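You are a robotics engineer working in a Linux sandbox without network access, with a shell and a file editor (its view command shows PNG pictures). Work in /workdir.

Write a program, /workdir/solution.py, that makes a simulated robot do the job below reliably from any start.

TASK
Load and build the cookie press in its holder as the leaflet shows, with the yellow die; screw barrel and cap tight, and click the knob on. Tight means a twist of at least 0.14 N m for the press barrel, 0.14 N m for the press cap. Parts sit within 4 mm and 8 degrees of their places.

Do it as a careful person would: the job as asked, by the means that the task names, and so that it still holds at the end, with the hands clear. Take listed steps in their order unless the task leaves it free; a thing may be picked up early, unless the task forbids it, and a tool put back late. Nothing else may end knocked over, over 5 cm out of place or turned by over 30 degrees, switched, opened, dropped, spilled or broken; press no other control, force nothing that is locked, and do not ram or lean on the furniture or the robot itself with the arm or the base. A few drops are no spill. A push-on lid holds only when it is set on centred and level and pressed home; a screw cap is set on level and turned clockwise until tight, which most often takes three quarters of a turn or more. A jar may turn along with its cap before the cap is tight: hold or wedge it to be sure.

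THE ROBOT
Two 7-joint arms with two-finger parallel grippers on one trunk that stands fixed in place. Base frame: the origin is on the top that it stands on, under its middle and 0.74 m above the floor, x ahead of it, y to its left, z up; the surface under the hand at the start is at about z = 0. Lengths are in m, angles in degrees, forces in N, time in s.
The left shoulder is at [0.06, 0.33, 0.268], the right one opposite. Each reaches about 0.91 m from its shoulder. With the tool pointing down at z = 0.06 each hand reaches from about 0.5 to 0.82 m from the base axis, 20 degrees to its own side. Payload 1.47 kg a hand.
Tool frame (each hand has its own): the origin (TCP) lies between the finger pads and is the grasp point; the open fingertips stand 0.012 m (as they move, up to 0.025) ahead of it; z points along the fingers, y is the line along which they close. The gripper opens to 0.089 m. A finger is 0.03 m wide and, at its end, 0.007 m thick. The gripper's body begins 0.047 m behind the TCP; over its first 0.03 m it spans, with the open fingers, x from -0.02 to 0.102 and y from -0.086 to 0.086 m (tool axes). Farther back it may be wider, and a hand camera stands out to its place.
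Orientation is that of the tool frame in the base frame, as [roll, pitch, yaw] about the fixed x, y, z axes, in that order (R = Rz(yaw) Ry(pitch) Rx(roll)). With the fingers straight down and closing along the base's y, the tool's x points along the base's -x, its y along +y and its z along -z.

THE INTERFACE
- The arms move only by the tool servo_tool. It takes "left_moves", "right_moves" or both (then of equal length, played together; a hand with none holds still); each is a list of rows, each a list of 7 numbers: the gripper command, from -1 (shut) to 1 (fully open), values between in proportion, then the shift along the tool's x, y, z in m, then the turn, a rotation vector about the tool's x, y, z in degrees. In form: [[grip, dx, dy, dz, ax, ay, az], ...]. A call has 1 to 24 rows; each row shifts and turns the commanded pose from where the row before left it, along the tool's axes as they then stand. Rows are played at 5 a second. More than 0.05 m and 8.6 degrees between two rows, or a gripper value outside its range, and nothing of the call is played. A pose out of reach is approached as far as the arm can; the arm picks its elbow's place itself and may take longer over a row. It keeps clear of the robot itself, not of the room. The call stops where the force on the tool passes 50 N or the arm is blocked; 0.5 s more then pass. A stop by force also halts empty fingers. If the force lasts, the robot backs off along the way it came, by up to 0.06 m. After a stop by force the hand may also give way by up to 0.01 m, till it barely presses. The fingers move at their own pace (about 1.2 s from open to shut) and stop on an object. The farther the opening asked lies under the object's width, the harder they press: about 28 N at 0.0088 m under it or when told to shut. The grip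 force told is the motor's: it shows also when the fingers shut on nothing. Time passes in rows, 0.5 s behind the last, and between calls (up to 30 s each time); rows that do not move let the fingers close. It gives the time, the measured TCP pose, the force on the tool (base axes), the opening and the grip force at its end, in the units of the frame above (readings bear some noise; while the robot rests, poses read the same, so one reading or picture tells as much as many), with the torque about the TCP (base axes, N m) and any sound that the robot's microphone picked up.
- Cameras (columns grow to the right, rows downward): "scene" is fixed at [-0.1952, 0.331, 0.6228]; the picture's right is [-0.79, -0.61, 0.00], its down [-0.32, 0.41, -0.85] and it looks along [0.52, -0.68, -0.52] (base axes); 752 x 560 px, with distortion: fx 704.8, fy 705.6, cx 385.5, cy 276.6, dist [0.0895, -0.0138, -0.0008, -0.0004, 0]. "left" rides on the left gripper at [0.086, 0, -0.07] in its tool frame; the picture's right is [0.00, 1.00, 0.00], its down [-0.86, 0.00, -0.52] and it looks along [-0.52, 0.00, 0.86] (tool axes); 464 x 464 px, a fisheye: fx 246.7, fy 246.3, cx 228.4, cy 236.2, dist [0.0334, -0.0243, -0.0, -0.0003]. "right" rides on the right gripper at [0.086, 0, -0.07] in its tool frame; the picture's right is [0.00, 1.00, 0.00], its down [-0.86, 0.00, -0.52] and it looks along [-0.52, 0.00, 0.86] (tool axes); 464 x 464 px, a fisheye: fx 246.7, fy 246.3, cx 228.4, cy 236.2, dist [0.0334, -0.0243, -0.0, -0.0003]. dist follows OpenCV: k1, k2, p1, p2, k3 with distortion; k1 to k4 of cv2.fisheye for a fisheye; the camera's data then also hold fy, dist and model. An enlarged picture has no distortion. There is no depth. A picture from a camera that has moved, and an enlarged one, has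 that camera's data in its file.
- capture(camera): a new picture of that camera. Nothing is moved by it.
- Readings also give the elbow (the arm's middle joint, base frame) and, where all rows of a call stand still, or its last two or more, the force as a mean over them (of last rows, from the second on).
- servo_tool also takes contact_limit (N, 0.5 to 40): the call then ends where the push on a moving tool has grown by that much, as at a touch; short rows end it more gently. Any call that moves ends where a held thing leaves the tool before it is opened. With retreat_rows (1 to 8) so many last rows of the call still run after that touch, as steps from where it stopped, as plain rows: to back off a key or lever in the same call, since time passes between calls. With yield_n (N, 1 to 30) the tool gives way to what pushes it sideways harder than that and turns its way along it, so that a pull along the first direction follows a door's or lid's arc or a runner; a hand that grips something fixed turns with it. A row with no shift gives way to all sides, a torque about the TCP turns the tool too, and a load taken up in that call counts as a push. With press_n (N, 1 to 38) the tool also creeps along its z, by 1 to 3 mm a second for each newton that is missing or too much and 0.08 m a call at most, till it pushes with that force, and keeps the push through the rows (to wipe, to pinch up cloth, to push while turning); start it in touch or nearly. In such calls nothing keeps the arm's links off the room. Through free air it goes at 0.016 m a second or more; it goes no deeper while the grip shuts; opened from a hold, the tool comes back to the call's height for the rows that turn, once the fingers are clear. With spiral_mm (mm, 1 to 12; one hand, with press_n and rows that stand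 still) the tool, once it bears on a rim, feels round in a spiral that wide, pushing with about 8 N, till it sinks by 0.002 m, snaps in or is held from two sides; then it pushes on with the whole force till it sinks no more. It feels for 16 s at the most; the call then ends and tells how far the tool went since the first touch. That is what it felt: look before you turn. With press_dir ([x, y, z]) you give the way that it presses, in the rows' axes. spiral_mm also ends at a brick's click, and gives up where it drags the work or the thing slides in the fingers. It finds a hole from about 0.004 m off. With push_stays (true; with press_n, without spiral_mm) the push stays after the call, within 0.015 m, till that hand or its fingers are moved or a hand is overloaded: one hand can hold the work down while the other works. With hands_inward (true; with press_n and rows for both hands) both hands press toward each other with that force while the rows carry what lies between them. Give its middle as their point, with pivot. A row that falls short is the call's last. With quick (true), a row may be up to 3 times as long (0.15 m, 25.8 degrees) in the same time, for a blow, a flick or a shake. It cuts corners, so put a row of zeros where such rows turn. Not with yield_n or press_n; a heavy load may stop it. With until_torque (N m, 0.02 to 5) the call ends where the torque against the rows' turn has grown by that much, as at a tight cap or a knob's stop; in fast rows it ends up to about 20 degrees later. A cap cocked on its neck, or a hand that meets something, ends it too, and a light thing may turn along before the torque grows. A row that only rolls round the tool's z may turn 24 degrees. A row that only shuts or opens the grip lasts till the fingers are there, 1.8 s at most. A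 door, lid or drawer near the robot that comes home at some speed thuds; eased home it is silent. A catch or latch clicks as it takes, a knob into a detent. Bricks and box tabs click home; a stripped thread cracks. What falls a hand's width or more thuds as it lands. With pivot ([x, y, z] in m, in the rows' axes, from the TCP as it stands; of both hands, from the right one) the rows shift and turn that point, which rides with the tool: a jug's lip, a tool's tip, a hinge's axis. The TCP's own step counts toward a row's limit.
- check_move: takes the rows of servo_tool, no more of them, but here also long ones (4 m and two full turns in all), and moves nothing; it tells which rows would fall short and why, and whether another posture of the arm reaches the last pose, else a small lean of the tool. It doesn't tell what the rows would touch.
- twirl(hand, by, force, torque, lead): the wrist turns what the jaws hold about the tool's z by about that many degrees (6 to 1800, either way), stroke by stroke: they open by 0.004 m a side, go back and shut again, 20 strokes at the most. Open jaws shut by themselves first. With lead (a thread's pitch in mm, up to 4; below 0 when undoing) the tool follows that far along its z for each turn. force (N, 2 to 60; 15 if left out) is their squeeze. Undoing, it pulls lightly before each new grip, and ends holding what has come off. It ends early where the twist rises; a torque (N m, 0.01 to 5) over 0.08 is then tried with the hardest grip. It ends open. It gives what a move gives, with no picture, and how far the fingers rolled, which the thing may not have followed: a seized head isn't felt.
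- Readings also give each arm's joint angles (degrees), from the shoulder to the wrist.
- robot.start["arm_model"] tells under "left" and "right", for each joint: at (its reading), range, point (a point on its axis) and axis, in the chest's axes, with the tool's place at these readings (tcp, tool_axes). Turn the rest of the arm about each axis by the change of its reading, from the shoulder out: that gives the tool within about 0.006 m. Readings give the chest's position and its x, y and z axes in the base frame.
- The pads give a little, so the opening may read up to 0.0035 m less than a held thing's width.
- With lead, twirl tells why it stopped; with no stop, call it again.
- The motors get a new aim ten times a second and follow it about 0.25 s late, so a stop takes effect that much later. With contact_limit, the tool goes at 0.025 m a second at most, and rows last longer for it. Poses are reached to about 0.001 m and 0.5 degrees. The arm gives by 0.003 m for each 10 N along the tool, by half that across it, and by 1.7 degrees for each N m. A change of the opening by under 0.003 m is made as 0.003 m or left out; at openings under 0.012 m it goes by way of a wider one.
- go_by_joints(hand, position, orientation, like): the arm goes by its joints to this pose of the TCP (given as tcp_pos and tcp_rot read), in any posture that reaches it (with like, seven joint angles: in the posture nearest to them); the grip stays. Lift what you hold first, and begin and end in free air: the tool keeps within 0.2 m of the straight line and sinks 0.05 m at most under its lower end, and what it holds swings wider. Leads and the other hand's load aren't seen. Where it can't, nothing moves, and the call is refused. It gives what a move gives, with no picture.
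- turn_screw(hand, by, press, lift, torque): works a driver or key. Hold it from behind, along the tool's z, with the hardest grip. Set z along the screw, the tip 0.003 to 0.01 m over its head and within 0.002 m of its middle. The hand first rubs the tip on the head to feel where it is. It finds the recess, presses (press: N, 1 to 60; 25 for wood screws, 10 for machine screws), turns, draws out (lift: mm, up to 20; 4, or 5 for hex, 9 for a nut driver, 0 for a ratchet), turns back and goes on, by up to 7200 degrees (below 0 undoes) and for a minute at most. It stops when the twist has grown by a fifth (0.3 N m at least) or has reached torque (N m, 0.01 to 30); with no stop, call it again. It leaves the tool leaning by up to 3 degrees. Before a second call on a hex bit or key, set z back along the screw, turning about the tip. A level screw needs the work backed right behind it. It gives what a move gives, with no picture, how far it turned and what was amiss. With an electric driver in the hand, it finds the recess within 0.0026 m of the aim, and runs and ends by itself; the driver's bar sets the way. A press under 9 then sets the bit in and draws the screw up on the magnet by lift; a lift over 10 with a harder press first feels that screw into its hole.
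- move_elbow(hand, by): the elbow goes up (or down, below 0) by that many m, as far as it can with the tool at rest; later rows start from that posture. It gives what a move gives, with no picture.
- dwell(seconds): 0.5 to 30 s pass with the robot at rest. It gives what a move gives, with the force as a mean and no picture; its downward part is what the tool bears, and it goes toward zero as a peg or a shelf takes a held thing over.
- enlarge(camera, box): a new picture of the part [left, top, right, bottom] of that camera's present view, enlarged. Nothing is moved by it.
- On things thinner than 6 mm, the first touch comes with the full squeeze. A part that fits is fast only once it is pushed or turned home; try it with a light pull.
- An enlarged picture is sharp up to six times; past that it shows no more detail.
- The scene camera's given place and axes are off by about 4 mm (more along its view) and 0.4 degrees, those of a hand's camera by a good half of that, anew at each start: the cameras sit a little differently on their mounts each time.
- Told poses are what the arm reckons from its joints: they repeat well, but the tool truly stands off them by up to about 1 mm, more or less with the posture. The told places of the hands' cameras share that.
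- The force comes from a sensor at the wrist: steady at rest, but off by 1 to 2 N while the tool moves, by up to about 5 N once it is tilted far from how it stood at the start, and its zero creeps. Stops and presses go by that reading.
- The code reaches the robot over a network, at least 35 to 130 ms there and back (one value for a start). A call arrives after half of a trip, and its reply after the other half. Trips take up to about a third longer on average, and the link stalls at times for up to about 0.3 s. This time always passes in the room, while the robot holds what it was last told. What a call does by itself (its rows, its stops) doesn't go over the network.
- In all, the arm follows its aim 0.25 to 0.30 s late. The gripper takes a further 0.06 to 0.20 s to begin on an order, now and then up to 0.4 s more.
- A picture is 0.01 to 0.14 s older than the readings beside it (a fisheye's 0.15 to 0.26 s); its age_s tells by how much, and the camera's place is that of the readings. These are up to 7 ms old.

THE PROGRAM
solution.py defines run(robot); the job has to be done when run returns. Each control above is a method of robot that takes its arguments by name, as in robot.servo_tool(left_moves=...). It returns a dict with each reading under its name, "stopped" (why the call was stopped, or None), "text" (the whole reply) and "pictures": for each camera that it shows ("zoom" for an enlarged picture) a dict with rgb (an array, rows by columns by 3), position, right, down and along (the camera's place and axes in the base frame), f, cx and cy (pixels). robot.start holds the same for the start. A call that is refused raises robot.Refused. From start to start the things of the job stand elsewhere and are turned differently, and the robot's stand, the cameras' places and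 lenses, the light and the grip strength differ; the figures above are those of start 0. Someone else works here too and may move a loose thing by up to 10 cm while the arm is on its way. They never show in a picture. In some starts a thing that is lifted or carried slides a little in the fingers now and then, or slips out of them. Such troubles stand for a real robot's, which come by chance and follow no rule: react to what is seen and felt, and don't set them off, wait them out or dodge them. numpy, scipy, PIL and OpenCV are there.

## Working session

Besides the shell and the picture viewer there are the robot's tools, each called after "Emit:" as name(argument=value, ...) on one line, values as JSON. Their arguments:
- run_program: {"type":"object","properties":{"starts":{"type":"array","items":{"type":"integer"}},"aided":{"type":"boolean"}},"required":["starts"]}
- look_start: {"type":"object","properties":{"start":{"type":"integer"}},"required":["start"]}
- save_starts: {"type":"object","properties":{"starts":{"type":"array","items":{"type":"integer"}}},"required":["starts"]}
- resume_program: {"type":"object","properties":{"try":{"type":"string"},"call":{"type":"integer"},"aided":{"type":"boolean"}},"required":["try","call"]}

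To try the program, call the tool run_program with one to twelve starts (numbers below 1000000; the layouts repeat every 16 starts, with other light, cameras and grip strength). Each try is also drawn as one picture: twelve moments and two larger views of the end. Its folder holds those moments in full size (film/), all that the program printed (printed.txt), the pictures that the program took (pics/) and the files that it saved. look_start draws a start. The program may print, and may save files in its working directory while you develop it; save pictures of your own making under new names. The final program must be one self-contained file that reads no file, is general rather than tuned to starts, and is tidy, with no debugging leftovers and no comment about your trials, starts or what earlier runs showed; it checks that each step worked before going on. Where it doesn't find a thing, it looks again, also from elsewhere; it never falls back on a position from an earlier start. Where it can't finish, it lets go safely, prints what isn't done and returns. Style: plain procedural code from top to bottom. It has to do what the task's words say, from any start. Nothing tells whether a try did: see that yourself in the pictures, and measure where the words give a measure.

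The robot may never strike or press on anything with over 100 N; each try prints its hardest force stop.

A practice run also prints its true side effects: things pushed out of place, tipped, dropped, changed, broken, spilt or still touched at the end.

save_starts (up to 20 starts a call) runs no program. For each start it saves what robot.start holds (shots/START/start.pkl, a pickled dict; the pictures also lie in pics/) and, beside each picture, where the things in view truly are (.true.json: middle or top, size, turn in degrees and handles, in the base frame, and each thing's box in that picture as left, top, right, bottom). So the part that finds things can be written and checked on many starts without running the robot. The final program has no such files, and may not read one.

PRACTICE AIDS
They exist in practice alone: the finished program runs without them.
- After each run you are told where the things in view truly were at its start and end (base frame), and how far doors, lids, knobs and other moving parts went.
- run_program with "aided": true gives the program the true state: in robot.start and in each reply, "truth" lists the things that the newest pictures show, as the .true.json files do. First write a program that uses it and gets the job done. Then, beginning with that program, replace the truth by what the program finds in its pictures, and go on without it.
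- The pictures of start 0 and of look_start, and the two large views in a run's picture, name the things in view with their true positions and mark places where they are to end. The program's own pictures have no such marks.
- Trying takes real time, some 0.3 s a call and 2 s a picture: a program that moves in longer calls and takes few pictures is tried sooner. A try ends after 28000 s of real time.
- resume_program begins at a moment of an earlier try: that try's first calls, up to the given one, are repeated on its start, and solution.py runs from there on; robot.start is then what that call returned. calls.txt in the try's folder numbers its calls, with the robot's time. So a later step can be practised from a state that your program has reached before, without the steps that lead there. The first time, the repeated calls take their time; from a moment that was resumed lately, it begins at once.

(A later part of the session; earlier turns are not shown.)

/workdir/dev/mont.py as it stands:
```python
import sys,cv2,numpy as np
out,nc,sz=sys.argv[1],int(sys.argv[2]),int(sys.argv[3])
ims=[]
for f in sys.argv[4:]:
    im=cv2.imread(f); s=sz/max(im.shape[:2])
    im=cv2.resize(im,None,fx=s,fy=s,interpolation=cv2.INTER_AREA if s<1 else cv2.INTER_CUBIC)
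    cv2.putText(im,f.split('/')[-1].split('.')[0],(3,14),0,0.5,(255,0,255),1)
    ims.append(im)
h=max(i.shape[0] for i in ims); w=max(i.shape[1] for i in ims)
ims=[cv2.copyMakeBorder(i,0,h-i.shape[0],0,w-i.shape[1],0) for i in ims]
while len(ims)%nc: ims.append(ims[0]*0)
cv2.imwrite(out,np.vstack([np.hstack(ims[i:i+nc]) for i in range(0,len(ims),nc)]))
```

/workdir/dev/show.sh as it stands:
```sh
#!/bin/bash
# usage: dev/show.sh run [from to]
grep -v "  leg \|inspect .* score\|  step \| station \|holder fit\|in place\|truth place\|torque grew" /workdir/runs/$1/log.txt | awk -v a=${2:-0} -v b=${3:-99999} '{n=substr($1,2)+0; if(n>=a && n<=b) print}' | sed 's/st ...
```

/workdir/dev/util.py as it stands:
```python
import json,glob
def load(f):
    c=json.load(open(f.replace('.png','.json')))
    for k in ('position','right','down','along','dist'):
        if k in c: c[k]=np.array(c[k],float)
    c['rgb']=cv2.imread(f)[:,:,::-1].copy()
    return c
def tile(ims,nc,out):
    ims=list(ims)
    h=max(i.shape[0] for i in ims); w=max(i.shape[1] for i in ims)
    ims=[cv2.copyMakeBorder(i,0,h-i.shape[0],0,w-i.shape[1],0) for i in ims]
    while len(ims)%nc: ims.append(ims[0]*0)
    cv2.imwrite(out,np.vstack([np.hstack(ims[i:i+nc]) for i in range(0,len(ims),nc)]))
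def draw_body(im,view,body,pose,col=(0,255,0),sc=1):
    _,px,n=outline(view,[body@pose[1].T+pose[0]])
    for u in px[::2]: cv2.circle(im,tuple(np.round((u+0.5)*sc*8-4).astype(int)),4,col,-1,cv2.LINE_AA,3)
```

View /workdir/runs/043_start0/film.png

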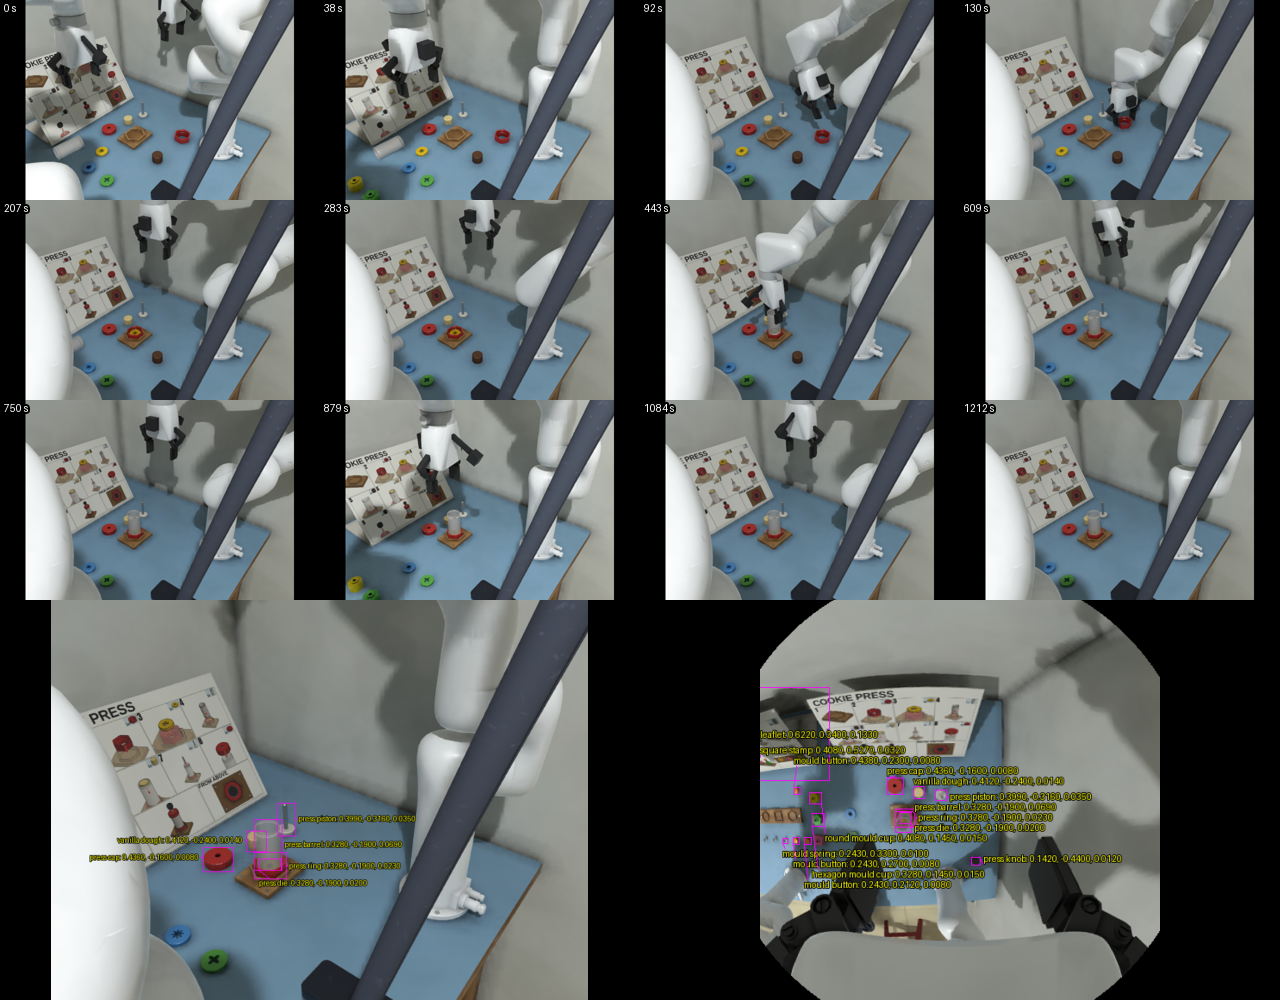

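```bash
cd /workdir; W=190 dev/show.sh 043_start12 135 520 | uniq -f1 | grep -v "stroke\|Looking"; echo; echo ======6; W=190 dev/show.sh 043_start6 545 1100 | uniq -f1 | grep -v stroke
```

```text
[138] gripped l [0.4263, -0.2836, 0.03] yaw -108.8 F [0.6, 0.2, -0.2] Tz -0.06 w 0.0452 27.0  
[139] STOPPED servo_tool STOP5held thing left the tool; the commanded pose is now the measured one
[140] PRINT The barrel has slipped out
[140] ==== barrel 205.4
[165] things cap 458 -149 1; vanilla 351 -334 1; piston 190 -296 1; cocoa 262 -122 1; knob 320 -465 1;
[190] things cap 458 -149 1; vanilla 351 -334 1; piston 190 -296 1; cocoa 262 -122 1; knob 320 -465 1;
[216] things cap 458 -149 1; vanilla 351 -334 1; piston 190 -296 1; cocoa 262 -122 1; knob 320 -465 1;
[221] felt barrel -6.3 r [0.3276, -0.1886, 0.1308] yaw 149.9 F [-0.4, -0.3, 0.5] Tz 0.0 w 0.0383 0.0  
[222] ==== barrel 328.0
[246] things cap 458 -149 1; vanilla 351 -334 1; piston 190 -296 1; cocoa 262 -122 1; knob 320 -465 1;
[271] things cap 458 -149 1; vanilla 351 -334 1; piston 190 -296 1; cocoa 262 -122 1; knob 320 -465 1;
[300] things cap 458 -149 1; vanilla 351 -334 1; piston 190 -296 1; cocoa 262 -122 1; knob 320 -465 1;
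[305] felt barrel -5.6 l [0.328, -0.1891, 0.1315] yaw -0.1 F [-0.1, -0.4, -0.3] Tz 0.0 w 0.0376 0.0  
[306] ==== barrel 446.0
[331] things cap 458 -149 1; vanilla 351 -334 1; piston 190 -296 1; cocoa 262 -122 1; knob 320 -465 1;
[357] things cap 458 -149 1; vanilla 351 -334 1; piston 190 -296 1; cocoa 262 -122 1; knob 320 -465 1;
[384] things cap 458 -149 1; vanilla 351 -334 1; piston 190 -296 1; cocoa 262 -122 1; knob 320 -465 1; barrel 497 -316 0;
[384] PRINT Drawing the barrel into the open
[388]    truth inspect barrel error [-0.5  1.4  0.2] tilt 90 yaw 163.0 
[390] dragged -6.7 r [0.4586, -0.314, 0.062] yaw -105.0 F [0.1, -0.6, 0.4] Tz 0.0 w 0.0 22.3  
[416] things cap 458 -149 1; vanilla 351 -334 1; piston 190 -296 1; cocoa 262 -122 1; knob 320 -465 1; barrel 479 -321 0;
[416] pick barrel right lean -0 [  1.  -3.  -0. 135.  -0.  47. -74.]
[424]    truth inspect barrel error [ 0.   0.6 -0.8] tilt 90 yaw -17.0 
[432] gripped r [0.4795, -0.3203, 0.0355] yaw 73.0 F [-0.5, -0.3, 0.0] Tz 0.0 w 0.0448 27.7  
[438]    truth hold barrel error [ 0.2  1.2 -0.8] tilt 90 yaw 10.0 true slide [-1.2 -0.4 -0.8]
[440] set down -0.1 r [0.4002, -0.0696, 0.0356] yaw 100.0 F [0.1, -0.4, 0.2] Tz 0.01 w 0.0448 27.2 STOP15 
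[442] pick barrel right lean -45 [ 54.  23.   0. 107. -30.  86. 147.]
[446]    truth inspect barrel error [-0.7  1.9 -0.8] tilt 90 yaw 10.0 
[455] gripped r [0.3986, -0.0603, 0.03] yaw -79.5 F [-0.9, -0.4, 0.3] Tz 0.12 w 0.0448 26.7  
[460]    truth hold barrel error [0.  1.8 0. ] tilt 180 yaw -140.0 true slide [-1.2  0.4  1.3]
[466] lowered barrel to 26.1 r [0.3293, -0.1816, 0.0779] yaw 74.7 F [-0.5, -0.1, -0.8] Tz 0.08 w 0.0448 27.2  
[466] PRINT The barrel's thread doesn't take; turning it end for end
[471]    truth hold barrel error [-0.6  2.9 -0.1] tilt 90 yaw 10.0 true slide [ 2.1 -0.1  2. ]
[473] set down 0.9 r [0.208, -0.1916, 0.0309] yaw -79.8 F [-0.8, -0.6, -0.2] Tz 0.13 w 0.0448 26.6 STOP15 
[475] ==== barrel 703.6
[475] pick barrel left lean 30 [ 53.  62.  52.  51. -38. 112.  12.]
[484]    truth inspect barrel error [-0.7  1.  -0.8] tilt 90 yaw 10.0 
[484] ==== barrel 716.0
[484] pick barrel left lean -30 [  49.   75.   83.   49.  -64.  123. -159.]
[488]    truth inspect barrel error [ 0.3  0.7 -0.8] tilt 90 yaw 10.0 
[499] gripped l [0.2013, -0.2088, 0.0341] yaw 100.9 F [-0.4, -0.8, -0.2] Tz -0.02 w 0.0452 26.9  
[505]    truth hold barrel error [-0.   0.7 -1.2] tilt 0 yaw 59.0 true slide [-1.1 -0.7 -0.6]
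[511] lowered barrel to 29.5 l [0.3167, -0.1894, 0.08] yaw 179.7 F [-0.1, -0.3, 0.2] Tz 0.04 w 0.0452 27.1 STOP16 
[520] felt barrel 5.7 l [0.3286, -0.1906, 0.1428] yaw 0.3 F [-0.2, -0.1, 0.6] Tz 0.0 w 0.0383 0.3 STOP16 

======6
[545] helper in l [0.2832, -0.1308, 0.1396] yaw -119.2 F [-1.6, 0.5, -0.8] Tz 0.2 w 0.0297 0.1  
[546] helper shut l [0.2829, -0.1307, 0.1396] yaw -108.5 F [-2.2, 0.4, -1.2] Tz 0.14 w 0.0095 25.1  
[548] helper alone l [0.2829, -0.1308, 0.1395] yaw -108.2 F [-1.2, 0.1, -1.1] Tz 0.18 w 0.0095 25.5  
[549]    truth snap cap error [-0.3  1.1 -0. ] tilt 0 yaw 126.0 
[549] pick knob right lean -0 [ -3. -48.  20. 170.  18.  58. 126.]
[552]    truth inspect knob error [-0.5  1.2  0. ] tilt 0 yaw 1.0 
[563] gripped r [0.2798, -0.269, 0.03] yaw -125.0 F [-0.1, -0.3, -0.1] Tz -0.03 w 0.0316 24.9  
[565] INJECTED DROP knob [ 279. -269.  117.]
[569] PRINT The knob has slipped out
[575] ==== knob 838.5
[575] PRINT Looking for the knob
[601] things knob 460 -395 1;
[601] handover right [-17. -55.  43. 144.  34.  83. 127.] [  30.   29.   -5.  128.   87.   93. -157.] 0.02215208482237137
[619] rod pinched r [0.278, -0.1394, 0.1659] yaw -119.9 F [-0.4, -0.5, -0.5] Tz -0.03 w 0.0101 24.4  
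[620] rod lifted r [0.278, -0.1393, 0.1841] yaw -119.9 F [-0.1, -0.3, -0.9] Tz -0.03 w 0.0101 24.7  
[625]    truth snap cap error [ 0.1  0.9 -0. ] tilt 0 yaw 127.0 
[630] helper in l [0.2826, -0.13, 0.1391] yaw -118.9 F [-0.9, 0.5, -0.9] Tz 0.13 w 0.0297 0.0  
[631] helper shut l [0.2831, -0.1302, 0.1389] yaw -129.0 F [0.0, -0.6, -0.7] Tz 0.21 w 0.0095 24.7  
[633] helper alone l [0.2827, -0.13, 0.1388] yaw -133.0 F [-1.4, 0.4, -1.0] Tz 0.18 w 0.0095 25.1  
[634]    truth snap cap error [-0.3  1.1 -0. ] tilt 0 yaw 127.0 
[634] pick knob right lean -0 [ 81.  51. -99. 134.  55.  69. 100.]
[634] NO WAY right [-17. -55.  43. 144.  34.  83. 127.] [ 81.  51. -99. 134.  55.  69. 100.]
[634] pick knob right lean -0 [  81.   51.  -99.  134.   55.   69. -125.]
[634] NO WAY right [-17. -55.  43. 144.  34.  83. 127.] [  81.   51.  -99.  134.   55.   69. -125.]
[634] pick knob right lean -0 [  81.   51.  -99.  134.   55.   69. -140.]
[634] NO WAY right [-17. -55.  43. 144.  34.  83. 127.] [  81.   51.  -99.  134.   55.   69. -140.]
[640] ==== knob 943.9
[640] handover right [-17. -55.  43. 144.  34.  83. 127.] [  30.   29.   -5.  128.   87.   93. -157.] 0.022150084822371373
[651] rod pinched r [0.2778, -0.1394, 0.1662] yaw -119.9 F [-0.2, -0.4, -0.9] Tz -0.02 w 0.0101 25.0  
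[652] rod lifted r [0.2777, -0.1388, 0.1833] yaw -119.9 F [-0.1, -0.4, -1.2] Tz -0.03 w 0.0101 24.6  
[657]    truth snap cap error [ 0.1  0.9 -0. ] tilt 0 yaw 127.0 
[662] helper in l [0.2831, -0.1306, 0.1395] yaw -118.8 F [-1.3, 1.0, -1.0] Tz 0.21 w 0.0297 0.1  
[663] helper shut l [0.2827, -0.1305, 0.1394] yaw -117.1 F [-2.5, 1.5, -1.1] Tz 0.19 w 0.0095 24.4  
[665] helper alone l [0.2835, -0.1306, 0.1392] yaw -117.1 F [-1.4, 0.6, -1.0] Tz 0.18 w 0.0095 25.6  
[666]    truth snap cap error [-0.3  1.1 -0. ] tilt 0 yaw 127.0 
[666] pick knob right lean -0 [  81.   51.  -99.  134.   55.   69. -155.]
[666] NO WAY right [-17. -55.  43. 144.  34.  83. 127.] [  81.   51.  -99.  134.   55.   69. -155.]
[666] pick knob right lean -0 [ 81.  51. -99. 134.  55.  69. 115.]
[666] NO WAY right [-17. -55.  43. 144.  34.  83. 127.] [ 81.  51. -99. 134.  55.  69. 115.]
[666] pick knob right lean -0 [ 81.  51. -99. 134.  55.  69. 130.]
[666] NO WAY right [-17. -55.  43. 144.  34.  83. 127.] [ 81.  51. -99. 134.  55.  69. 130.]
[672] ==== knob 995.9
[672] handover right [-17. -55.  43. 144.  34.  83. 127.] [  30.   29.   -5.  128.   87.   93. -157.] 0.02214808482237137
[683] rod pinched r [0.2779, -0.139, 0.1656] yaw -120.1 F [0.1, -0.3, -0.5] Tz -0.02 w 0.0101 25.7  
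[684] rod lifted r [0.2783, -0.139, 0.184] yaw -120.1 F [0.0, -0.1, -1.0] Tz -0.03 w 0.0101 25.1  
[689]    truth snap cap error [ 0.1  0.9 -0. ] tilt 0 yaw 127.0 
[694] helper in l [0.2829, -0.1307, 0.1392] yaw -140.2 F [-1.2, 0.8, -1.6] Tz 0.19 w 0.0297 0.1  
[695] helper shut l [0.2831, -0.1308, 0.1391] yaw -140.9 F [-0.6, -0.2, -1.0] Tz 0.17 w 0.0095 25.2  
[697] helper alone l [0.2829, -0.1307, 0.139] yaw -139.8 F [-1.5, 0.5, -1.3] Tz 0.19 w 0.0095 25.3  
[698]    truth snap cap error [-0.3  1.1 -0. ] tilt 0 yaw 127.0 
[698] pick knob right lean -0 [ 81.  51. -99. 134.  55.  69. -50.]
[698] NO WAY right [-17. -55.  43. 144.  34.  83. 127.] [ 81.  51. -99. 134.  55.  69. -50.]
[698] pick knob right lean -0 [ 81.  51. -99. 134.  55.  69. 145.]
[698] NO WAY right [-17. -55.  43. 144.  34.  83. 127.] [ 81.  51. -99. 134.  55.  69. 145.]
[698] pick knob right lean -0 [ 81.  51. -99. 134.  55.  69. -35.]
[698] NO WAY right [-17. -55.  43. 144.  34.  83. 127.] [ 81.  51. -99. 134.  55.  69. -35.]
[704] ==== knob 1047.5
[704] handover right [-17. -55.  43. 144.  34.  83. 127.] [  30.   29.   -5.  128.   87.   93. -157.] 0.02214488482237137
[715] rod pinched r [0.2771, -0.1391, 0.1659] yaw -120.1 F [-0.1, -0.3, -0.7] Tz -0.03 w 0.0101 24.6  
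[716] rod lifted r [0.2782, -0.139, 0.1843] yaw -119.6 F [-0.1, 0.0, -1.5] Tz -0.03 w 0.0101 24.6  
[721]    truth snap cap error [ 0.1  0.9 -0. ] tilt 0 yaw 127.0 
[726] helper in l [0.2829, -0.1299, 0.1387] yaw -119.2 F [-1.5, 0.9, -0.7] Tz 0.23 w 0.0297 0.1  
[727] helper shut l [0.2838, -0.1297, 0.1386] yaw -120.6 F [-2.0, 1.3, -1.1] Tz 0.21 w 0.0095 24.5  
[729] helper alone l [0.2839, -0.1298, 0.1384] yaw -118.5 F [-1.3, 0.6, -1.4] Tz 0.17 w 0.0095 24.7  
[730]    truth snap cap error [-0.3  1.1 -0. ] tilt 0 yaw 127.0 
[730] pick knob right lean -0 [ 81.  51. -99. 134.  55.  69. 160.]
[730] NO WAY right [-17. -55.  43. 144.  34.  83. 126.] [ 81.  51. -99. 134.  55.  69. 160.]
[730] pick knob right lean -0 [ 81.  51. -99. 134.  55.  69. -20.]
[730] NO WAY right [-17. -55.  43. 144.  34.  83. 126.] [ 81.  51. -99. 134.  55.  69. -20.]
[736] ==== knob 1097.2
[736] pick knob right lean 15 [  94.   47. -106.  146.   66.   53.  123.]
[737] NO WAY right [-18. -53.  38. 135.  30.  92. 127.] [  94.   47. -106.  146.   66.   53.  123.]
[737] pick knob right lean -15 [  94.   47. -106.  146.   66.   53.  -57.]
[748]    truth inspect knob error [3.1 0.8 0. ] tilt 180 yaw 109.0 
[748] pick knob right lean -15 [  91.   48. -104.  145.   68.   55.  -58.]
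[752]    truth inspect knob error [3.4 0.8 0. ] tilt 180 yaw 109.0 
[763] gripped r [0.4667, -0.3968, 0.0306] yaw -0.2 F [-0.4, -0.3, -0.5] Tz 0.01 w 0.0316 24.5  
[764] NO WAY right [  92.   47. -104.  145.   66.   53.  -57.] [ -17.  -47.   20.  169.   33.   64. -120.]
[764] NO WAY right [  92.   47. -104.  145.   66.   53.  -57.] [-12. -38.  21. 167.  36.  46. -78.]
[781]    truth hold knob error [-1.5  2.8  0.5] tilt 180 yaw -131.0 true slide [-3.2 -0.1 -0.4]
[783] set down 0.7 r [0.3108, -0.3104, 0.0307] yaw 119.9 F [-0.1, -0.2, -0.6] Tz -0.03 w 0.0316 24.9 STOP14 
[785] handover right [-17. -55.  43. 144.  34.  83. 127.] [  30.   29.   -5.  128.   87.   93. -157.] 0.022147284822371372
[797] rod pinched r [0.2771, -0.1392, 0.1654] yaw -120.0 F [0.0, -0.7, -0.8] Tz -0.02 w 0.0101 25.1  
[798] rod lifted r [0.2786, -0.1387, 0.1842] yaw -120.0 F [0.0, -0.4, -0.7] Tz -0.03 w 0.0101 24.5  
[803]    truth snap cap error [ 0.1  0.9 -0. ] tilt 0 yaw 127.0 
[808] helper in l [0.2834, -0.1311, 0.1396] yaw -114.1 F [-1.3, 0.6, -0.7] Tz 0.19 w 0.0297 0.1  
[809] helper shut l [0.2832, -0.1311, 0.1395] yaw -116.5 F [-2.0, 0.6, -0.6] Tz 0.18 w 0.0095 25.0  
[811] helper alone l [0.283, -0.1311, 0.1393] yaw -114.1 F [-1.2, 1.0, -0.9] Tz 0.2 w 0.0095 24.6  
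[812]    truth snap cap error [-0.3  1.1 -0. ] tilt 0 yaw 127.0 
[812] pick knob right lean -0 [-14. -41.  20. 166.  16.  54. 127.]
[815]    truth inspect knob error [-2.9 -0.9  0. ] tilt 180 yaw -131.0 
[826] gripped r [0.309, -0.3137, 0.0296] yaw -135.0 F [-0.2, -0.4, -0.2] Tz -0.02 w 0.0319 24.6  
[837] lowered knob to 167.1 r [0.2777, -0.1379, 0.1967] yaw -120.0 F [-0.3, -0.3, -0.2] Tz -0.02 w 0.0319 25.4 STOP15 
[843] lowered knob to 166.8 r [0.272, -0.1357, 0.1964] yaw -120.0 F [-0.6, 0.1, 0.6] Tz -0.02 w 0.0319 25.2  
[849] lowered knob to 166.3 r [0.2786, -0.1386, 0.1959] yaw -120.0 F [-0.4, -0.3, 0.2] Tz -0.01 w 0.0319 24.6 STOP6 
[855] lowered knob to 165.0 r [0.28, -0.1389, 0.1946] yaw -120.0 F [-0.4, 0.1, 0.1] Tz -0.01 w 0.0319 25.6 STOP6 
[861] lowered knob to 163.7 r [0.279, -0.1366, 0.1933] yaw -120.0 F [-0.5, -0.5, -0.2] Tz -0.03 w 0.0319 25.6 STOP7 
[864] lowered knob to 162.8 r [0.2774, -0.137, 0.1924] yaw -120.0 F [-0.6, -0.2, -0.4] Tz -0.02 w 0.0319 25.4 STOP7 
[870] lowered knob to 162.8 r [0.2762, -0.1388, 0.1924] yaw -120.0 F [-0.5, -0.3, -0.2] Tz -0.02 w 0.0319 24.8 STOP7 
[876] lowered knob to 162.5 r [0.277, -0.1398, 0.1921] yaw -120.0 F [-0.8, -0.2, -0.3] Tz -0.02 w 0.0319 25.0 STOP7 
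[882] lowered knob to 162.5 r [0.2786, -0.1403, 0.1921] yaw -120.0 F [-0.9, -0.2, 0.0] Tz -0.02 w 0.0319 25.2 STOP7 
[888]    truth hold knob error [-1.5 -2.  -0.3] tilt 180 yaw -116.0 true slide [-2.4 -0.3 -0.3]
[890] set down 0.1 r [0.2806, -0.2697, 0.0297] yaw -119.7 F [-0.5, -0.3, -0.1] Tz -0.03 w 0.0319 24.6 STOP14 
[892] pick knob right lean -0 [ -3. -48.  20. 170.  18.  58. 121.]
[895]    truth inspect knob error [-0.2  1.4  0. ] tilt 180 yaw -115.0 
[901] ==== knob 1330.7
[901] pick knob right lean 30 [-32. -43.  19. 169.  44.  71.  49.]
[904]    truth inspect knob error [-1.   0.3  0. ] tilt 180 yaw -115.0 
[915] gripped r [0.2808, -0.2797, 0.0313] yaw -90.2 F [-1.1, -0.6, -0.3] Tz -0.1 w 0.0319 24.8  
[927] REFUSED right [ 64.  19. -40.  99.  47. 159.  63.] [ 63.  81. -93. 125.  50. 141. 143.]
[935]    truth hold knob error [0.  0.3 0.3] tilt 90 yaw 51.0 true slide [-0.3 -0.3 -0. ]
[937] set down 0.3 r [0.2938, -0.2825, 0.0286] yaw 139.8 F [0.5, -0.3, 1.1] Tz 0.0 w 0.0319 25.3 STOP14 
[939] pick knob left lean 30 [  43.   27.   34.  109.  -59.   34. -103.]
[946]    truth inspect knob error [ 2.  -1.1 -0.4] tilt 90 yaw 51.0 
[957] gripped l [0.2677, -0.2627, 0.0316] yaw 140.9 F [-0.6, 0.3, -0.6] Tz 0.01 w 0.0316 25.1  
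[963]    truth hold knob error [-0.   1.  -3.6] tilt 1 yaw 177.0 true slide [ 3.3  0.9 -1.5]
[965] set down -3.8 l [0.2653, -0.2655, 0.0247] yaw -20.1 F [-0.8, 0.0, 0.5] Tz -0.02 w 0.0316 24.7 STOP17 
[967] handover right [-17. -55.  43. 144.  34.  83. 127.] [  30.   29.   -5.  128.   87.   93. -157.] 0.02189078957955781
[986] rod pinched r [0.2782, -0.139, 0.1653] yaw -120.1 F [-0.4, -0.3, 0.0] Tz -0.03 w 0.0101 24.8  
[987] rod lifted r [0.2778, -0.139, 0.1849] yaw -120.1 F [-0.2, -0.8, -0.9] Tz -0.03 w 0.0101 24.6  
[992]    truth snap cap error [-0.9  0.9 -0. ] tilt 0 yaw 129.0 
[997] helper in l [0.2838, -0.1304, 0.1393] yaw -121.1 F [-2.2, 0.9, -1.0] Tz 0.32 w 0.0297 0.0  
[998] helper shut l [0.2834, -0.1303, 0.1392] yaw -122.2 F [-2.9, 1.6, -1.1] Tz 0.22 w 0.0095 25.0  
[1000] helper alone l [0.2837, -0.1304, 0.1391] yaw -120.7 F [-1.7, 0.8, -0.9] Tz 0.25 w 0.0095 25.3  
[1001]    truth snap cap error [-1.3  1.1 -0. ] tilt 0 yaw 129.0 
[1001] pick knob right lean -0 [ -3. -48.  20. 170.  18.  58. 126.]
[1004]    truth inspect knob error [-0.1  1.1  0. ] tilt 0 yaw 177.0 
[1015] gripped r [0.2798, -0.2711, 0.0303] yaw -124.8 F [-0.5, -0.5, -0.7] Tz -0.03 w 0.0316 25.1  
[1026] lowered knob to 159.9 r [0.278, -0.1388, 0.1895] yaw -119.9 F [-0.2, -0.1, -0.1] Tz -0.03 w 0.0316 24.9 STOP19 
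[1031] knob top -0.5 r [0.2786, -0.1388, 0.2068] yaw -120.0 F [-0.4, -0.3, 0.5] Tz -0.02 w 0.0 18.2 STOP11 
[1032] press -4.0 r [0.2796, -0.1382, 0.2033] yaw -119.8 F [-2.5, -1.5, 14.0] Tz -0.03 w 0.0 18.7  
[1032]    helper l [0.2839, -0.129, 0.1341] yaw -114.4 F [0.6, 1.4, -10.4] Tz 0.25 w 0.0095 25.0  
[1033] press -5.0 r [0.2794, -0.138, 0.2023] yaw -119.8 F [-3.6, -2.9, 18.2] Tz -0.02 w 0.0 18.9  snap
[1033]    helper l [0.2843, -0.1288, 0.134] yaw -109.6 F [1.3, 1.8, -11.6] Tz 0.22 w 0.0095 24.9  snap
[1040] knob down 144.2 r [0.2779, -0.1389, 0.1738] yaw -119.8 F [-0.2, -0.4, -0.2] Tz -0.02 w 0.0319 25.2 STOP14 
[1053] PRINT The press is built.
```

```bash
cd /workdir; W=190 dev/show.sh 043_start11 195 420 | uniq -f1 | grep -v "Looking"; echo; echo ======8; W=190 dev/show.sh 043_start8 380 560 | uniq -f1 | grep -v "stroke\|Looking"; grep "inspect knob" runs/043_start6/log.txt | cut -c1-110
```

```text
[196]    truth hold barrel error [-0.3 -0.6 -0.2] tilt 180 yaw 46.0 true slide [ 0.2 -0.2 -0.7]
[199] lowered barrel to 25.4 l [0.2855, -0.1824, 0.0759] yaw 44.9 F [-0.3, -0.7, -2.4] Tz -0.02 w 0.0451 26.3  
[199] PRINT The barrel's thread doesn't take; turning it end for end
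[201] INJECTED DROP barrel [ 277. -191.   94.]
[204] PRINT The barrel has slipped out
[204] ==== barrel 317.1
[228] things cap 417 -275 1; vanilla 188 -282 1; cocoa 392 -149 1; knob 188 -356 1; barrel 280 -305 0;
[228] pick barrel right lean -38 [ -26.  -33.   -2.  166.   34.   70. -136.]
[232]    truth inspect barrel error [-0.5 -0.8 -0.8] tilt 90 yaw 1.0 
[232] ==== barrel 359.7
[232] pick barrel right lean -38 [ -24.  -32.   -2.  166.   34.   70. -136.]
[235]    truth inspect barrel error [-0.7 -0.6 -0.8] tilt 90 yaw 1.0 
[235] ==== barrel 362.4
[235] pick barrel right lean -38 [ -24.  -32.   -2.  166.   34.   70. -136.]
[238]    truth inspect barrel error [-0.5 -0.5 -0.8] tilt 90 yaw 1.0 
[249] gripped r [0.2805, -0.3059, 0.0317] yaw 91.9 F [0.0, 0.5, 0.6] Tz 0.01 w 0.0449 26.7  
[253]    truth hold barrel error [0.3 0.3 0. ] tilt 180 yaw -130.0 true slide [ 0.1  0.4 -0.2]
[258] INJECTED DROP barrel [ 278. -190.  102.]
[260] lowered barrel to 60.0 r [0.2811, -0.1995, 0.1113] yaw -75.3 F [0.2, 0.4, 1.1] Tz 0.01 w 0.0449 26.2 STOP2 
[265] lowered barrel to 61.8 r [0.2749, -0.2019, 0.1131] yaw -74.9 F [2.4, 1.1, 1.3] Tz -0.03 w 0.0456 27.3 STOP2 
[271] lowered barrel to 32.3 r [0.2792, -0.1993, 0.1114] yaw -74.7 F [-0.2, -0.1, 0.9] Tz 0.0 w 0.0449 26.4 STOP5 
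[277] felt barrel -2.1 r [0.2779, -0.1892, 0.135] yaw 0.1 F [0.1, 0.3, 0.6] Tz -0.01 w 0.0379 0.3 STOP21 
[287] stroke 22.9 r [0.2781, -0.1899, 0.1012] yaw -140.4 F [-2.0, 1.0, 3.8] Tz 0.03 w 0.0449 26.8  
[295] stroke 22.3 r [0.2783, -0.1892, 0.1006] yaw -140.2 F [0.5, 1.8, 4.6] Tz 0.02 w 0.0449 26.4  
[303] stroke 19.5 r [0.2782, -0.1894, 0.0978] yaw -140.3 F [2.3, 3.7, 1.6] Tz 0.02 w 0.0444 26.5  
[311] stroke 18.0 r [0.2785, -0.1893, 0.0963] yaw -140.2 F [2.0, 2.5, 2.3] Tz 0.01 w 0.0444 26.5  
[315] stroke 16.9 r [0.2784, -0.1892, 0.0952] yaw -140.1 F [1.9, 2.6, 2.0] Tz 0.0 w 0.0444 25.9  
[319] stroke 16.0 r [0.2783, -0.1892, 0.0943] yaw -139.8 F [1.8, 2.6, 2.8] Tz 0.0 w 0.0444 25.9  
[327] stroke 14.7 r [0.2782, -0.1895, 0.093] yaw -140.1 F [1.9, 2.4, 2.7] Tz 0.0 w 0.0444 26.3  
[335] stroke 14.2 r [0.2782, -0.1897, 0.0925] yaw -139.9 F [1.4, 2.1, 3.1] Tz 0.0 w 0.0449 26.5  
[343] stroke 12.6 r [0.278, -0.1894, 0.0909] yaw -140.1 F [1.9, 2.5, 1.8] Tz 0.01 w 0.0449 26.5  
[348] stroke 11.4 r [0.2787, -0.1895, 0.0897] yaw -140.0 F [1.3, 2.0, 5.1] Tz 0.01 w 0.0449 26.7  
[356] stroke 9.7 r [0.2785, -0.1897, 0.088] yaw -140.1 F [-1.1, 0.7, 3.2] Tz 0.0 w 0.0444 26.1  
[361] felt barrel -2.5 r [0.2787, -0.1896, 0.1346] yaw -140.1 F [-0.1, 0.4, 0.7] Tz -0.01 w 0.0376 0.2 STOP21 
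[362] PRINT The barrel doesn't seat; taking it out again
[370]    truth hold barrel error [ 0.4  1.1 -1.5] tilt 179 yaw 149.0 true slide [ 1.1 -0.2 -1.5]
[372] set down -1.1 r [0.1608, -0.1304, 0.0773] yaw -120.1 F [-0.2, 0.0, 0.8] Tz -0.01 w 0.0444 26.8 STOP15 
[374] ==== barrel 605.1
[374] pick barrel right lean 45 [ 45.  -6.  -1. 140.  17.  88.  17.]
[378]    truth inspect barrel error [ 0.7 -0.1  0. ] tilt 180 yaw 149.0 
[389] gripped r [0.1682, -0.1289, 0.0517] yaw 20.1 F [0.0, 0.3, 0.4] Tz 0.02 w 0.0444 26.2  
[393]    truth hold barrel error [-0.1  0.1 -0.1] tilt 90 yaw -70.0 true slide [-0.  -0.1 -0.1]
[395] set down 0.7 r [0.1673, -0.1275, 0.0307] yaw -160.2 F [-0.1, 0.4, 0.0] Tz 0.02 w 0.0444 26.3 STOP14 
[397] pick barrel left lean -45 [162.  84. -91. 110.  41.  76.  78.]
[401] NO WAY left [  0. -30.  -0. 130.  -0.  80.   0.] [162.  84. -91. 110.  41.  76.  78.]
[401] ==== barrel 651.2
[401] pick barrel left lean -60 [149.  48. -58. 107. -16.  71. 120.]
[401] NO WAY left [  0. -30.  -0. 130.  -0.  80.   0.] [149.  48. -58. 107. -16.  71. 120.]
[401] ==== barrel 651.2
[401] pick barrel left lean 38 [ 161.   79.  -91.  112.   44.   75. -105.]
[401] NO WAY left [  0. -30.  -0. 130.  -0.  80.   0.] [ 161.   79.  -91.  112.   44.   75. -105.]
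[401] ==== barrel 651.2
[401] pick barrel left lean 30 [ 25.  62.  91. 111. -77. 108. -27.]
[407]    truth inspect barrel error [ 1.2 -0.3 -0.8] tilt 90 yaw -70.0 
[416] gripped l [0.1567, -0.1356, 0.0337] yaw -159.9 F [-0.3, 0.3, 0.0] Tz -0.04 w 0.0451 26.3  

======8
[384] INJECTED DROP piston [ 228. -190.  171.]
[385] lowered piston to 98.4 l [0.2275, -0.1901, 0.1733] yaw -134.6 F [-0.7, 0.3, 1.2] Tz 0.0 w 0.0 22.9 STOP22 
[385] PRINT The piston has slipped out
[385] ==== piston 576.7
[409] things cap 29 -125 1; knob 285 -487 1;
[434] things cap 29 -125 1; knob 285 -487 1;
[459] things cap 29 -125 1; knob 285 -487 1;
[465] ==== cap 692.0
[465] pick cap right lean -0 [146. -73. -49. 170. -47.  80. 153.]
[475]    truth inspect cap error [-0.5  1.   0. ] tilt 0 yaw 84.0 
[482] gripped r [0.0286, -0.1243, 0.0239] yaw -15.0 F [0.1, 0.4, 0.0] Tz -0.02 w 0.0545 26.9  
[483] NO WAY right [140. -67. -45. 171. -42.  74. 148.] [ 14. -58.  20. 158.  17.  79. -68.]
[486] INJECTED DROP cap [  29. -124.  173.]
[496] PRINT The cap has slipped out
[496] ==== cap 750.3
[521] things knob 285 -487 1; cap 33 -107 1;
[521] pick cap right lean -0 [ 145.  -66.  -50.  168.  -47.   75. -165.]
[529]    truth inspect cap error [-1.   0.7  0. ] tilt 0 yaw 86.0 
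[537] gripped r [0.0333, -0.1062, 0.0241] yaw -60.0 F [0.1, 0.4, 0.3] Tz -0.01 w 0.054 27.7  
[538] NO WAY right [ 148.  -70.  -53.  167.  -50.   78. -162.] [ 14. -58.  20. 158.  17.  79. -83.]
[550]    truth hold cap error [ 0.7  0.  -0.2] tilt 0 yaw -14.0 true slide [ 0.7  0.2 -0.2]
[552] set down 0.2 r [0.2998, -0.0703, 0.0242] yaw -159.9 F [0.3, 0.5, 0.3] Tz -0.02 w 0.054 27.1 STOP15 
[554] ==== cap 848.4
[554] pick cap right lean -0 [  47.  -14.   -0.  149.    0.   45. -153.]
[557]    truth inspect cap error [-1.1  0.7 -0. ] tilt 0 yaw -14.0 
[501] inspect knob score 0.83 support 0.88 [336.8   0.1  12. ] up 1.0
[501]    truth inspect knob error [-0.2  1.1  0. ] tilt 0 yaw 51.0 
[552] inspect knob score 0.85 support 0.89 [ 279.5 -268.8   12. ] up 1.0
[552]    truth inspect knob error [-0.5  1.2  0. ] tilt 0 yaw 1.0 
[748] inspect knob score 0.68 support 0.65 [ 467.1 -397.2   12. ] up 1.0
[748] inspect knob score 0.68 support 0.65 [ 467.1 -397.2   12. ] up 1.0
[748] inspect knob score 0.65 support 0.47 [ 462.5 -396.9   12. ] up -1.0
[748] inspect knob score 0.71 support 0.48 [ 466.8 -397.4   15.6] up 0.0
[748] inspect knob score 0.70 support 0.54 [ 465.4 -397.5   15.6] up 0.0
[748] inspect knob score 0.69 support 0.51 [ 466.8 -397.4   15.6] up 0.0
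[748] inspect knob score 0.68 support 0.53 [ 466.8 -396.    15.6] up 0.0
[748]    truth inspect knob error [3.1 0.8 0. ] tilt 180 yaw 109.0 
[752] inspect knob score 0.74 support 0.57 [ 467.4 -397.2   12. ] up 1.0
[752] inspect knob score 0.74 support 0.57 [ 467.4 -397.2   12. ] up 1.0
[752] inspect knob score 0.71 support 0.56 [ 462.8 -396.8   12. ] up -1.0
[752] inspect knob score 0.74 support 0.58 [ 467.  -397.3   15.6] up 0.0
[752] inspect knob score 0.74 support 0.53 [ 467.1 -396.1   15.6] up 0.0
[752] inspect knob score 0.73 support 0.58 [ 467.1 -397.3   15.6] up 0.0
[752] inspect knob score 0.72 support 0.53 [ 465.8 -397.6   15.6] up 0.0
[752]    truth inspect knob error [3.4 0.8 0. ] tilt 180 yaw 109.0 
[815] inspect knob score 0.77 support 0.51 [ 309.1 -313.9   12. ] up 1.0
[815] inspect knob score 0.77 support 0.52 [ 309.2 -313.9   12. ] up 1.0
[815] inspect knob score 0.81 support 0.51 [ 312.  -310.8   12. ] up -1.0
[815] inspect knob score 0.84 support 0.43 [ 309.1 -312.5   15.6] up 0.0
[815] inspect knob score 0.83 support 0.49 [ 310.8 -314.2   15.6] up 0.0
[815] inspect knob score 0.83 support 0.44 [ 310.9 -315.    15.6] up 0.0
[815] inspect knob score 0.82 support 0.45 [ 309.7 -311.4   15.6] up 0.0
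[815]    truth inspect knob error [-2.9 -0.9  0. ] tilt 180 yaw -131.0 
[895] inspect knob score 0.76 support 0.44 [ 280.1 -269.2   12. ] up 1.0
[895] inspect knob score 0.76 support 0.47 [ 280.2 -269.2   12. ] up 1.0
[895] inspect knob score 0.81 support 0.58 [ 281.8 -265.6   12. ] up -1.0
[895] inspect knob score 0.83 support 0.43 [ 282.2 -268.5   15.6] up 0.0
[895] inspect knob score 0.83 support 0.40 [ 279.2 -267.9   15.6] up 0.0
[895] inspect knob score 0.82 support 0.53 [ 281.7 -270.    15.6] up 0.0
[895] inspect knob score 0.81 support 0.30 [ 280.2 -267.1   15.6] up 0.0
[895]    truth inspect knob error [-0.2  1.4  0. ] tilt 180 yaw -115.0 
[904] inspect knob score 0.83 support 0.45 [ 281.  -266.7   12. ] up -1.0
[904] inspect knob score 0.80 support 0.38 [ 281.7 -274.7   12. ] up 1.0
[904] inspect knob score 0.83 support 0.45 [ 281.  -266.7   12. ] up -1.0
[904] inspect knob score 0.81 support 0.42 [ 282.5 -277.9   15.6] up 0.0
[904] inspect knob score 0.80 support 0.37 [ 280.2 -274.9   15.6] up 0.0
[904] inspect knob score 0.80 support 0.37 [ 280.7 -273.2   15.6] up 0.0
[904] inspect knob score 0.79 support 0.34 [ 282.5 -277.4   15.6] up 0.0
[904]    truth inspect knob error [-1.   0.3  0. ] tilt 180 yaw -115.0 
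[946] inspect knob score 0.94 support 0.92 [ 280.  -273.1   15.6] up 0.0
[946]    truth inspect knob error [ 2.  -1.1 -0.4] tilt 90 yaw 51.0 
[1004] inspect knob score 0.85 support 0.88 [ 279.9 -270.9   12. ] up 1.0
[1004]    truth inspect knob error [-0.1  1.1  0. ] tilt 0 yaw 177.0 
```

```bash
cd /workdir; cd runs/043_start6; ls d*knob.jpg; python3 ../../dev/mont.py ../../v/a.png 4 330 d748_inspect_knob.jpg d752_inspect_knob.jpg d815_inspect_knob.jpg d895_inspect_knob.jpg d904_inspect_knob.jpg d946_inspect_knob.jpg d1004_inspect_knob.jpg d552_inspect_knob.jpg; cat ../../dev/t8.py
```

```text
d1004_inspect_knob.jpg
d1048_place_knob.jpg
d501_inspect_knob.jpg
d519_hold_knob.jpg
d552_inspect_knob.jpg
d748_inspect_knob.jpg
d752_inspect_knob.jpg
d781_hold_knob.jpg
d815_inspect_knob.jpg
d888_hold_knob.jpg
d895_inspect_knob.jpg
d904_inspect_knob.jpg
d935_hold_knob.jpg
d946_inspect_knob.jpg
d963_hold_knob.jpg
import pickle,sys,glob,time
exec(open('/workdir/dev/util.py').read())
np.set_printoptions(precision=1,suppress=True,linewidth=170)
def debug(*a): pass
rng=np.random.default_rng(0)
names=sys.argv[1].split(','); pat=sys.argv[2] if len(sys.argv)>2 else '0[12][0-9]_*'
ims=[]
for name in names:
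  rows={}
  for f in sorted(glob.glob(f'/workdir/runs/{pat}/d*_inspect_{name}.pkl')):
    d=pickle.load(open(f,'rb')); t=d.get('truth')
    if not t: continue
    S['table']=d['table']; c=np.array(t['centre'])
    if np.linalg.norm(middle_of(name,d['pose'])-c)>0.015: continue
    v=mark_colours(dict(d['view'],rgb=d['rgb'],clear=d['clear'].astype(np.float32)))
    up=round(np.cos(np.radians(t['tilt'])))
    if name in ('barrel','cocoa','vanilla','die'): up=abs(up)
    att=resting_attitudes(name); bad=False
    for cls in {round(R[2,2]) for R in att}:
        R=att[rng.choice([k for k,R in enumerate(att) if round(R[2,2])==cls])]
        sup,pose=recognise(v,name,on_table(name,c+rng.uniform(-0.005,0.005,3),R))
        err=np.linalg.norm((middle_of(name,pose)-c)[:2])*1000
        rows.setdefault(up,[]).append((sup*100,err))
        if (round(pose[1][2,2])!=up or err>2.2 or sup<0.55) and not bad:
            bad=True; print('  ',f[14:],'true',t['tilt'],'expected',cls,'got',round(pose[1][2,2]),'sup %.2f err %.1f'%(sup,err))
            im=v['rgb'][:,:,::-1].copy(); im[v['clear']==0]=im[v['clear']==0]*0.8+np.array([0,40,0])
            for u in outline(v,[b@pose[1].T+pose[0] for b in features(v,name,pose)])[1]: cv2.circle(im,tuple(np.round(u*8).astype(int)),8,(0,255,0),-1,cv2.LINE_AA,3)
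            im=cv2.resize(im,(390,390)); cv2.putText(im,f[14:30],(3,14),0,0.5,(255,0,255),1); ims.append(im)
  for up,r in rows.items(): r=np.array(r); print(name,up,len(r),'support mean/min',r[:,0].mean().round(),r[:,0].min().round(),'err mean/max',r[:,1].mean().round(1),r[:,1].max().round(1))
if ims: tile(ims[:12],4,'/workdir/v/a.png')
```

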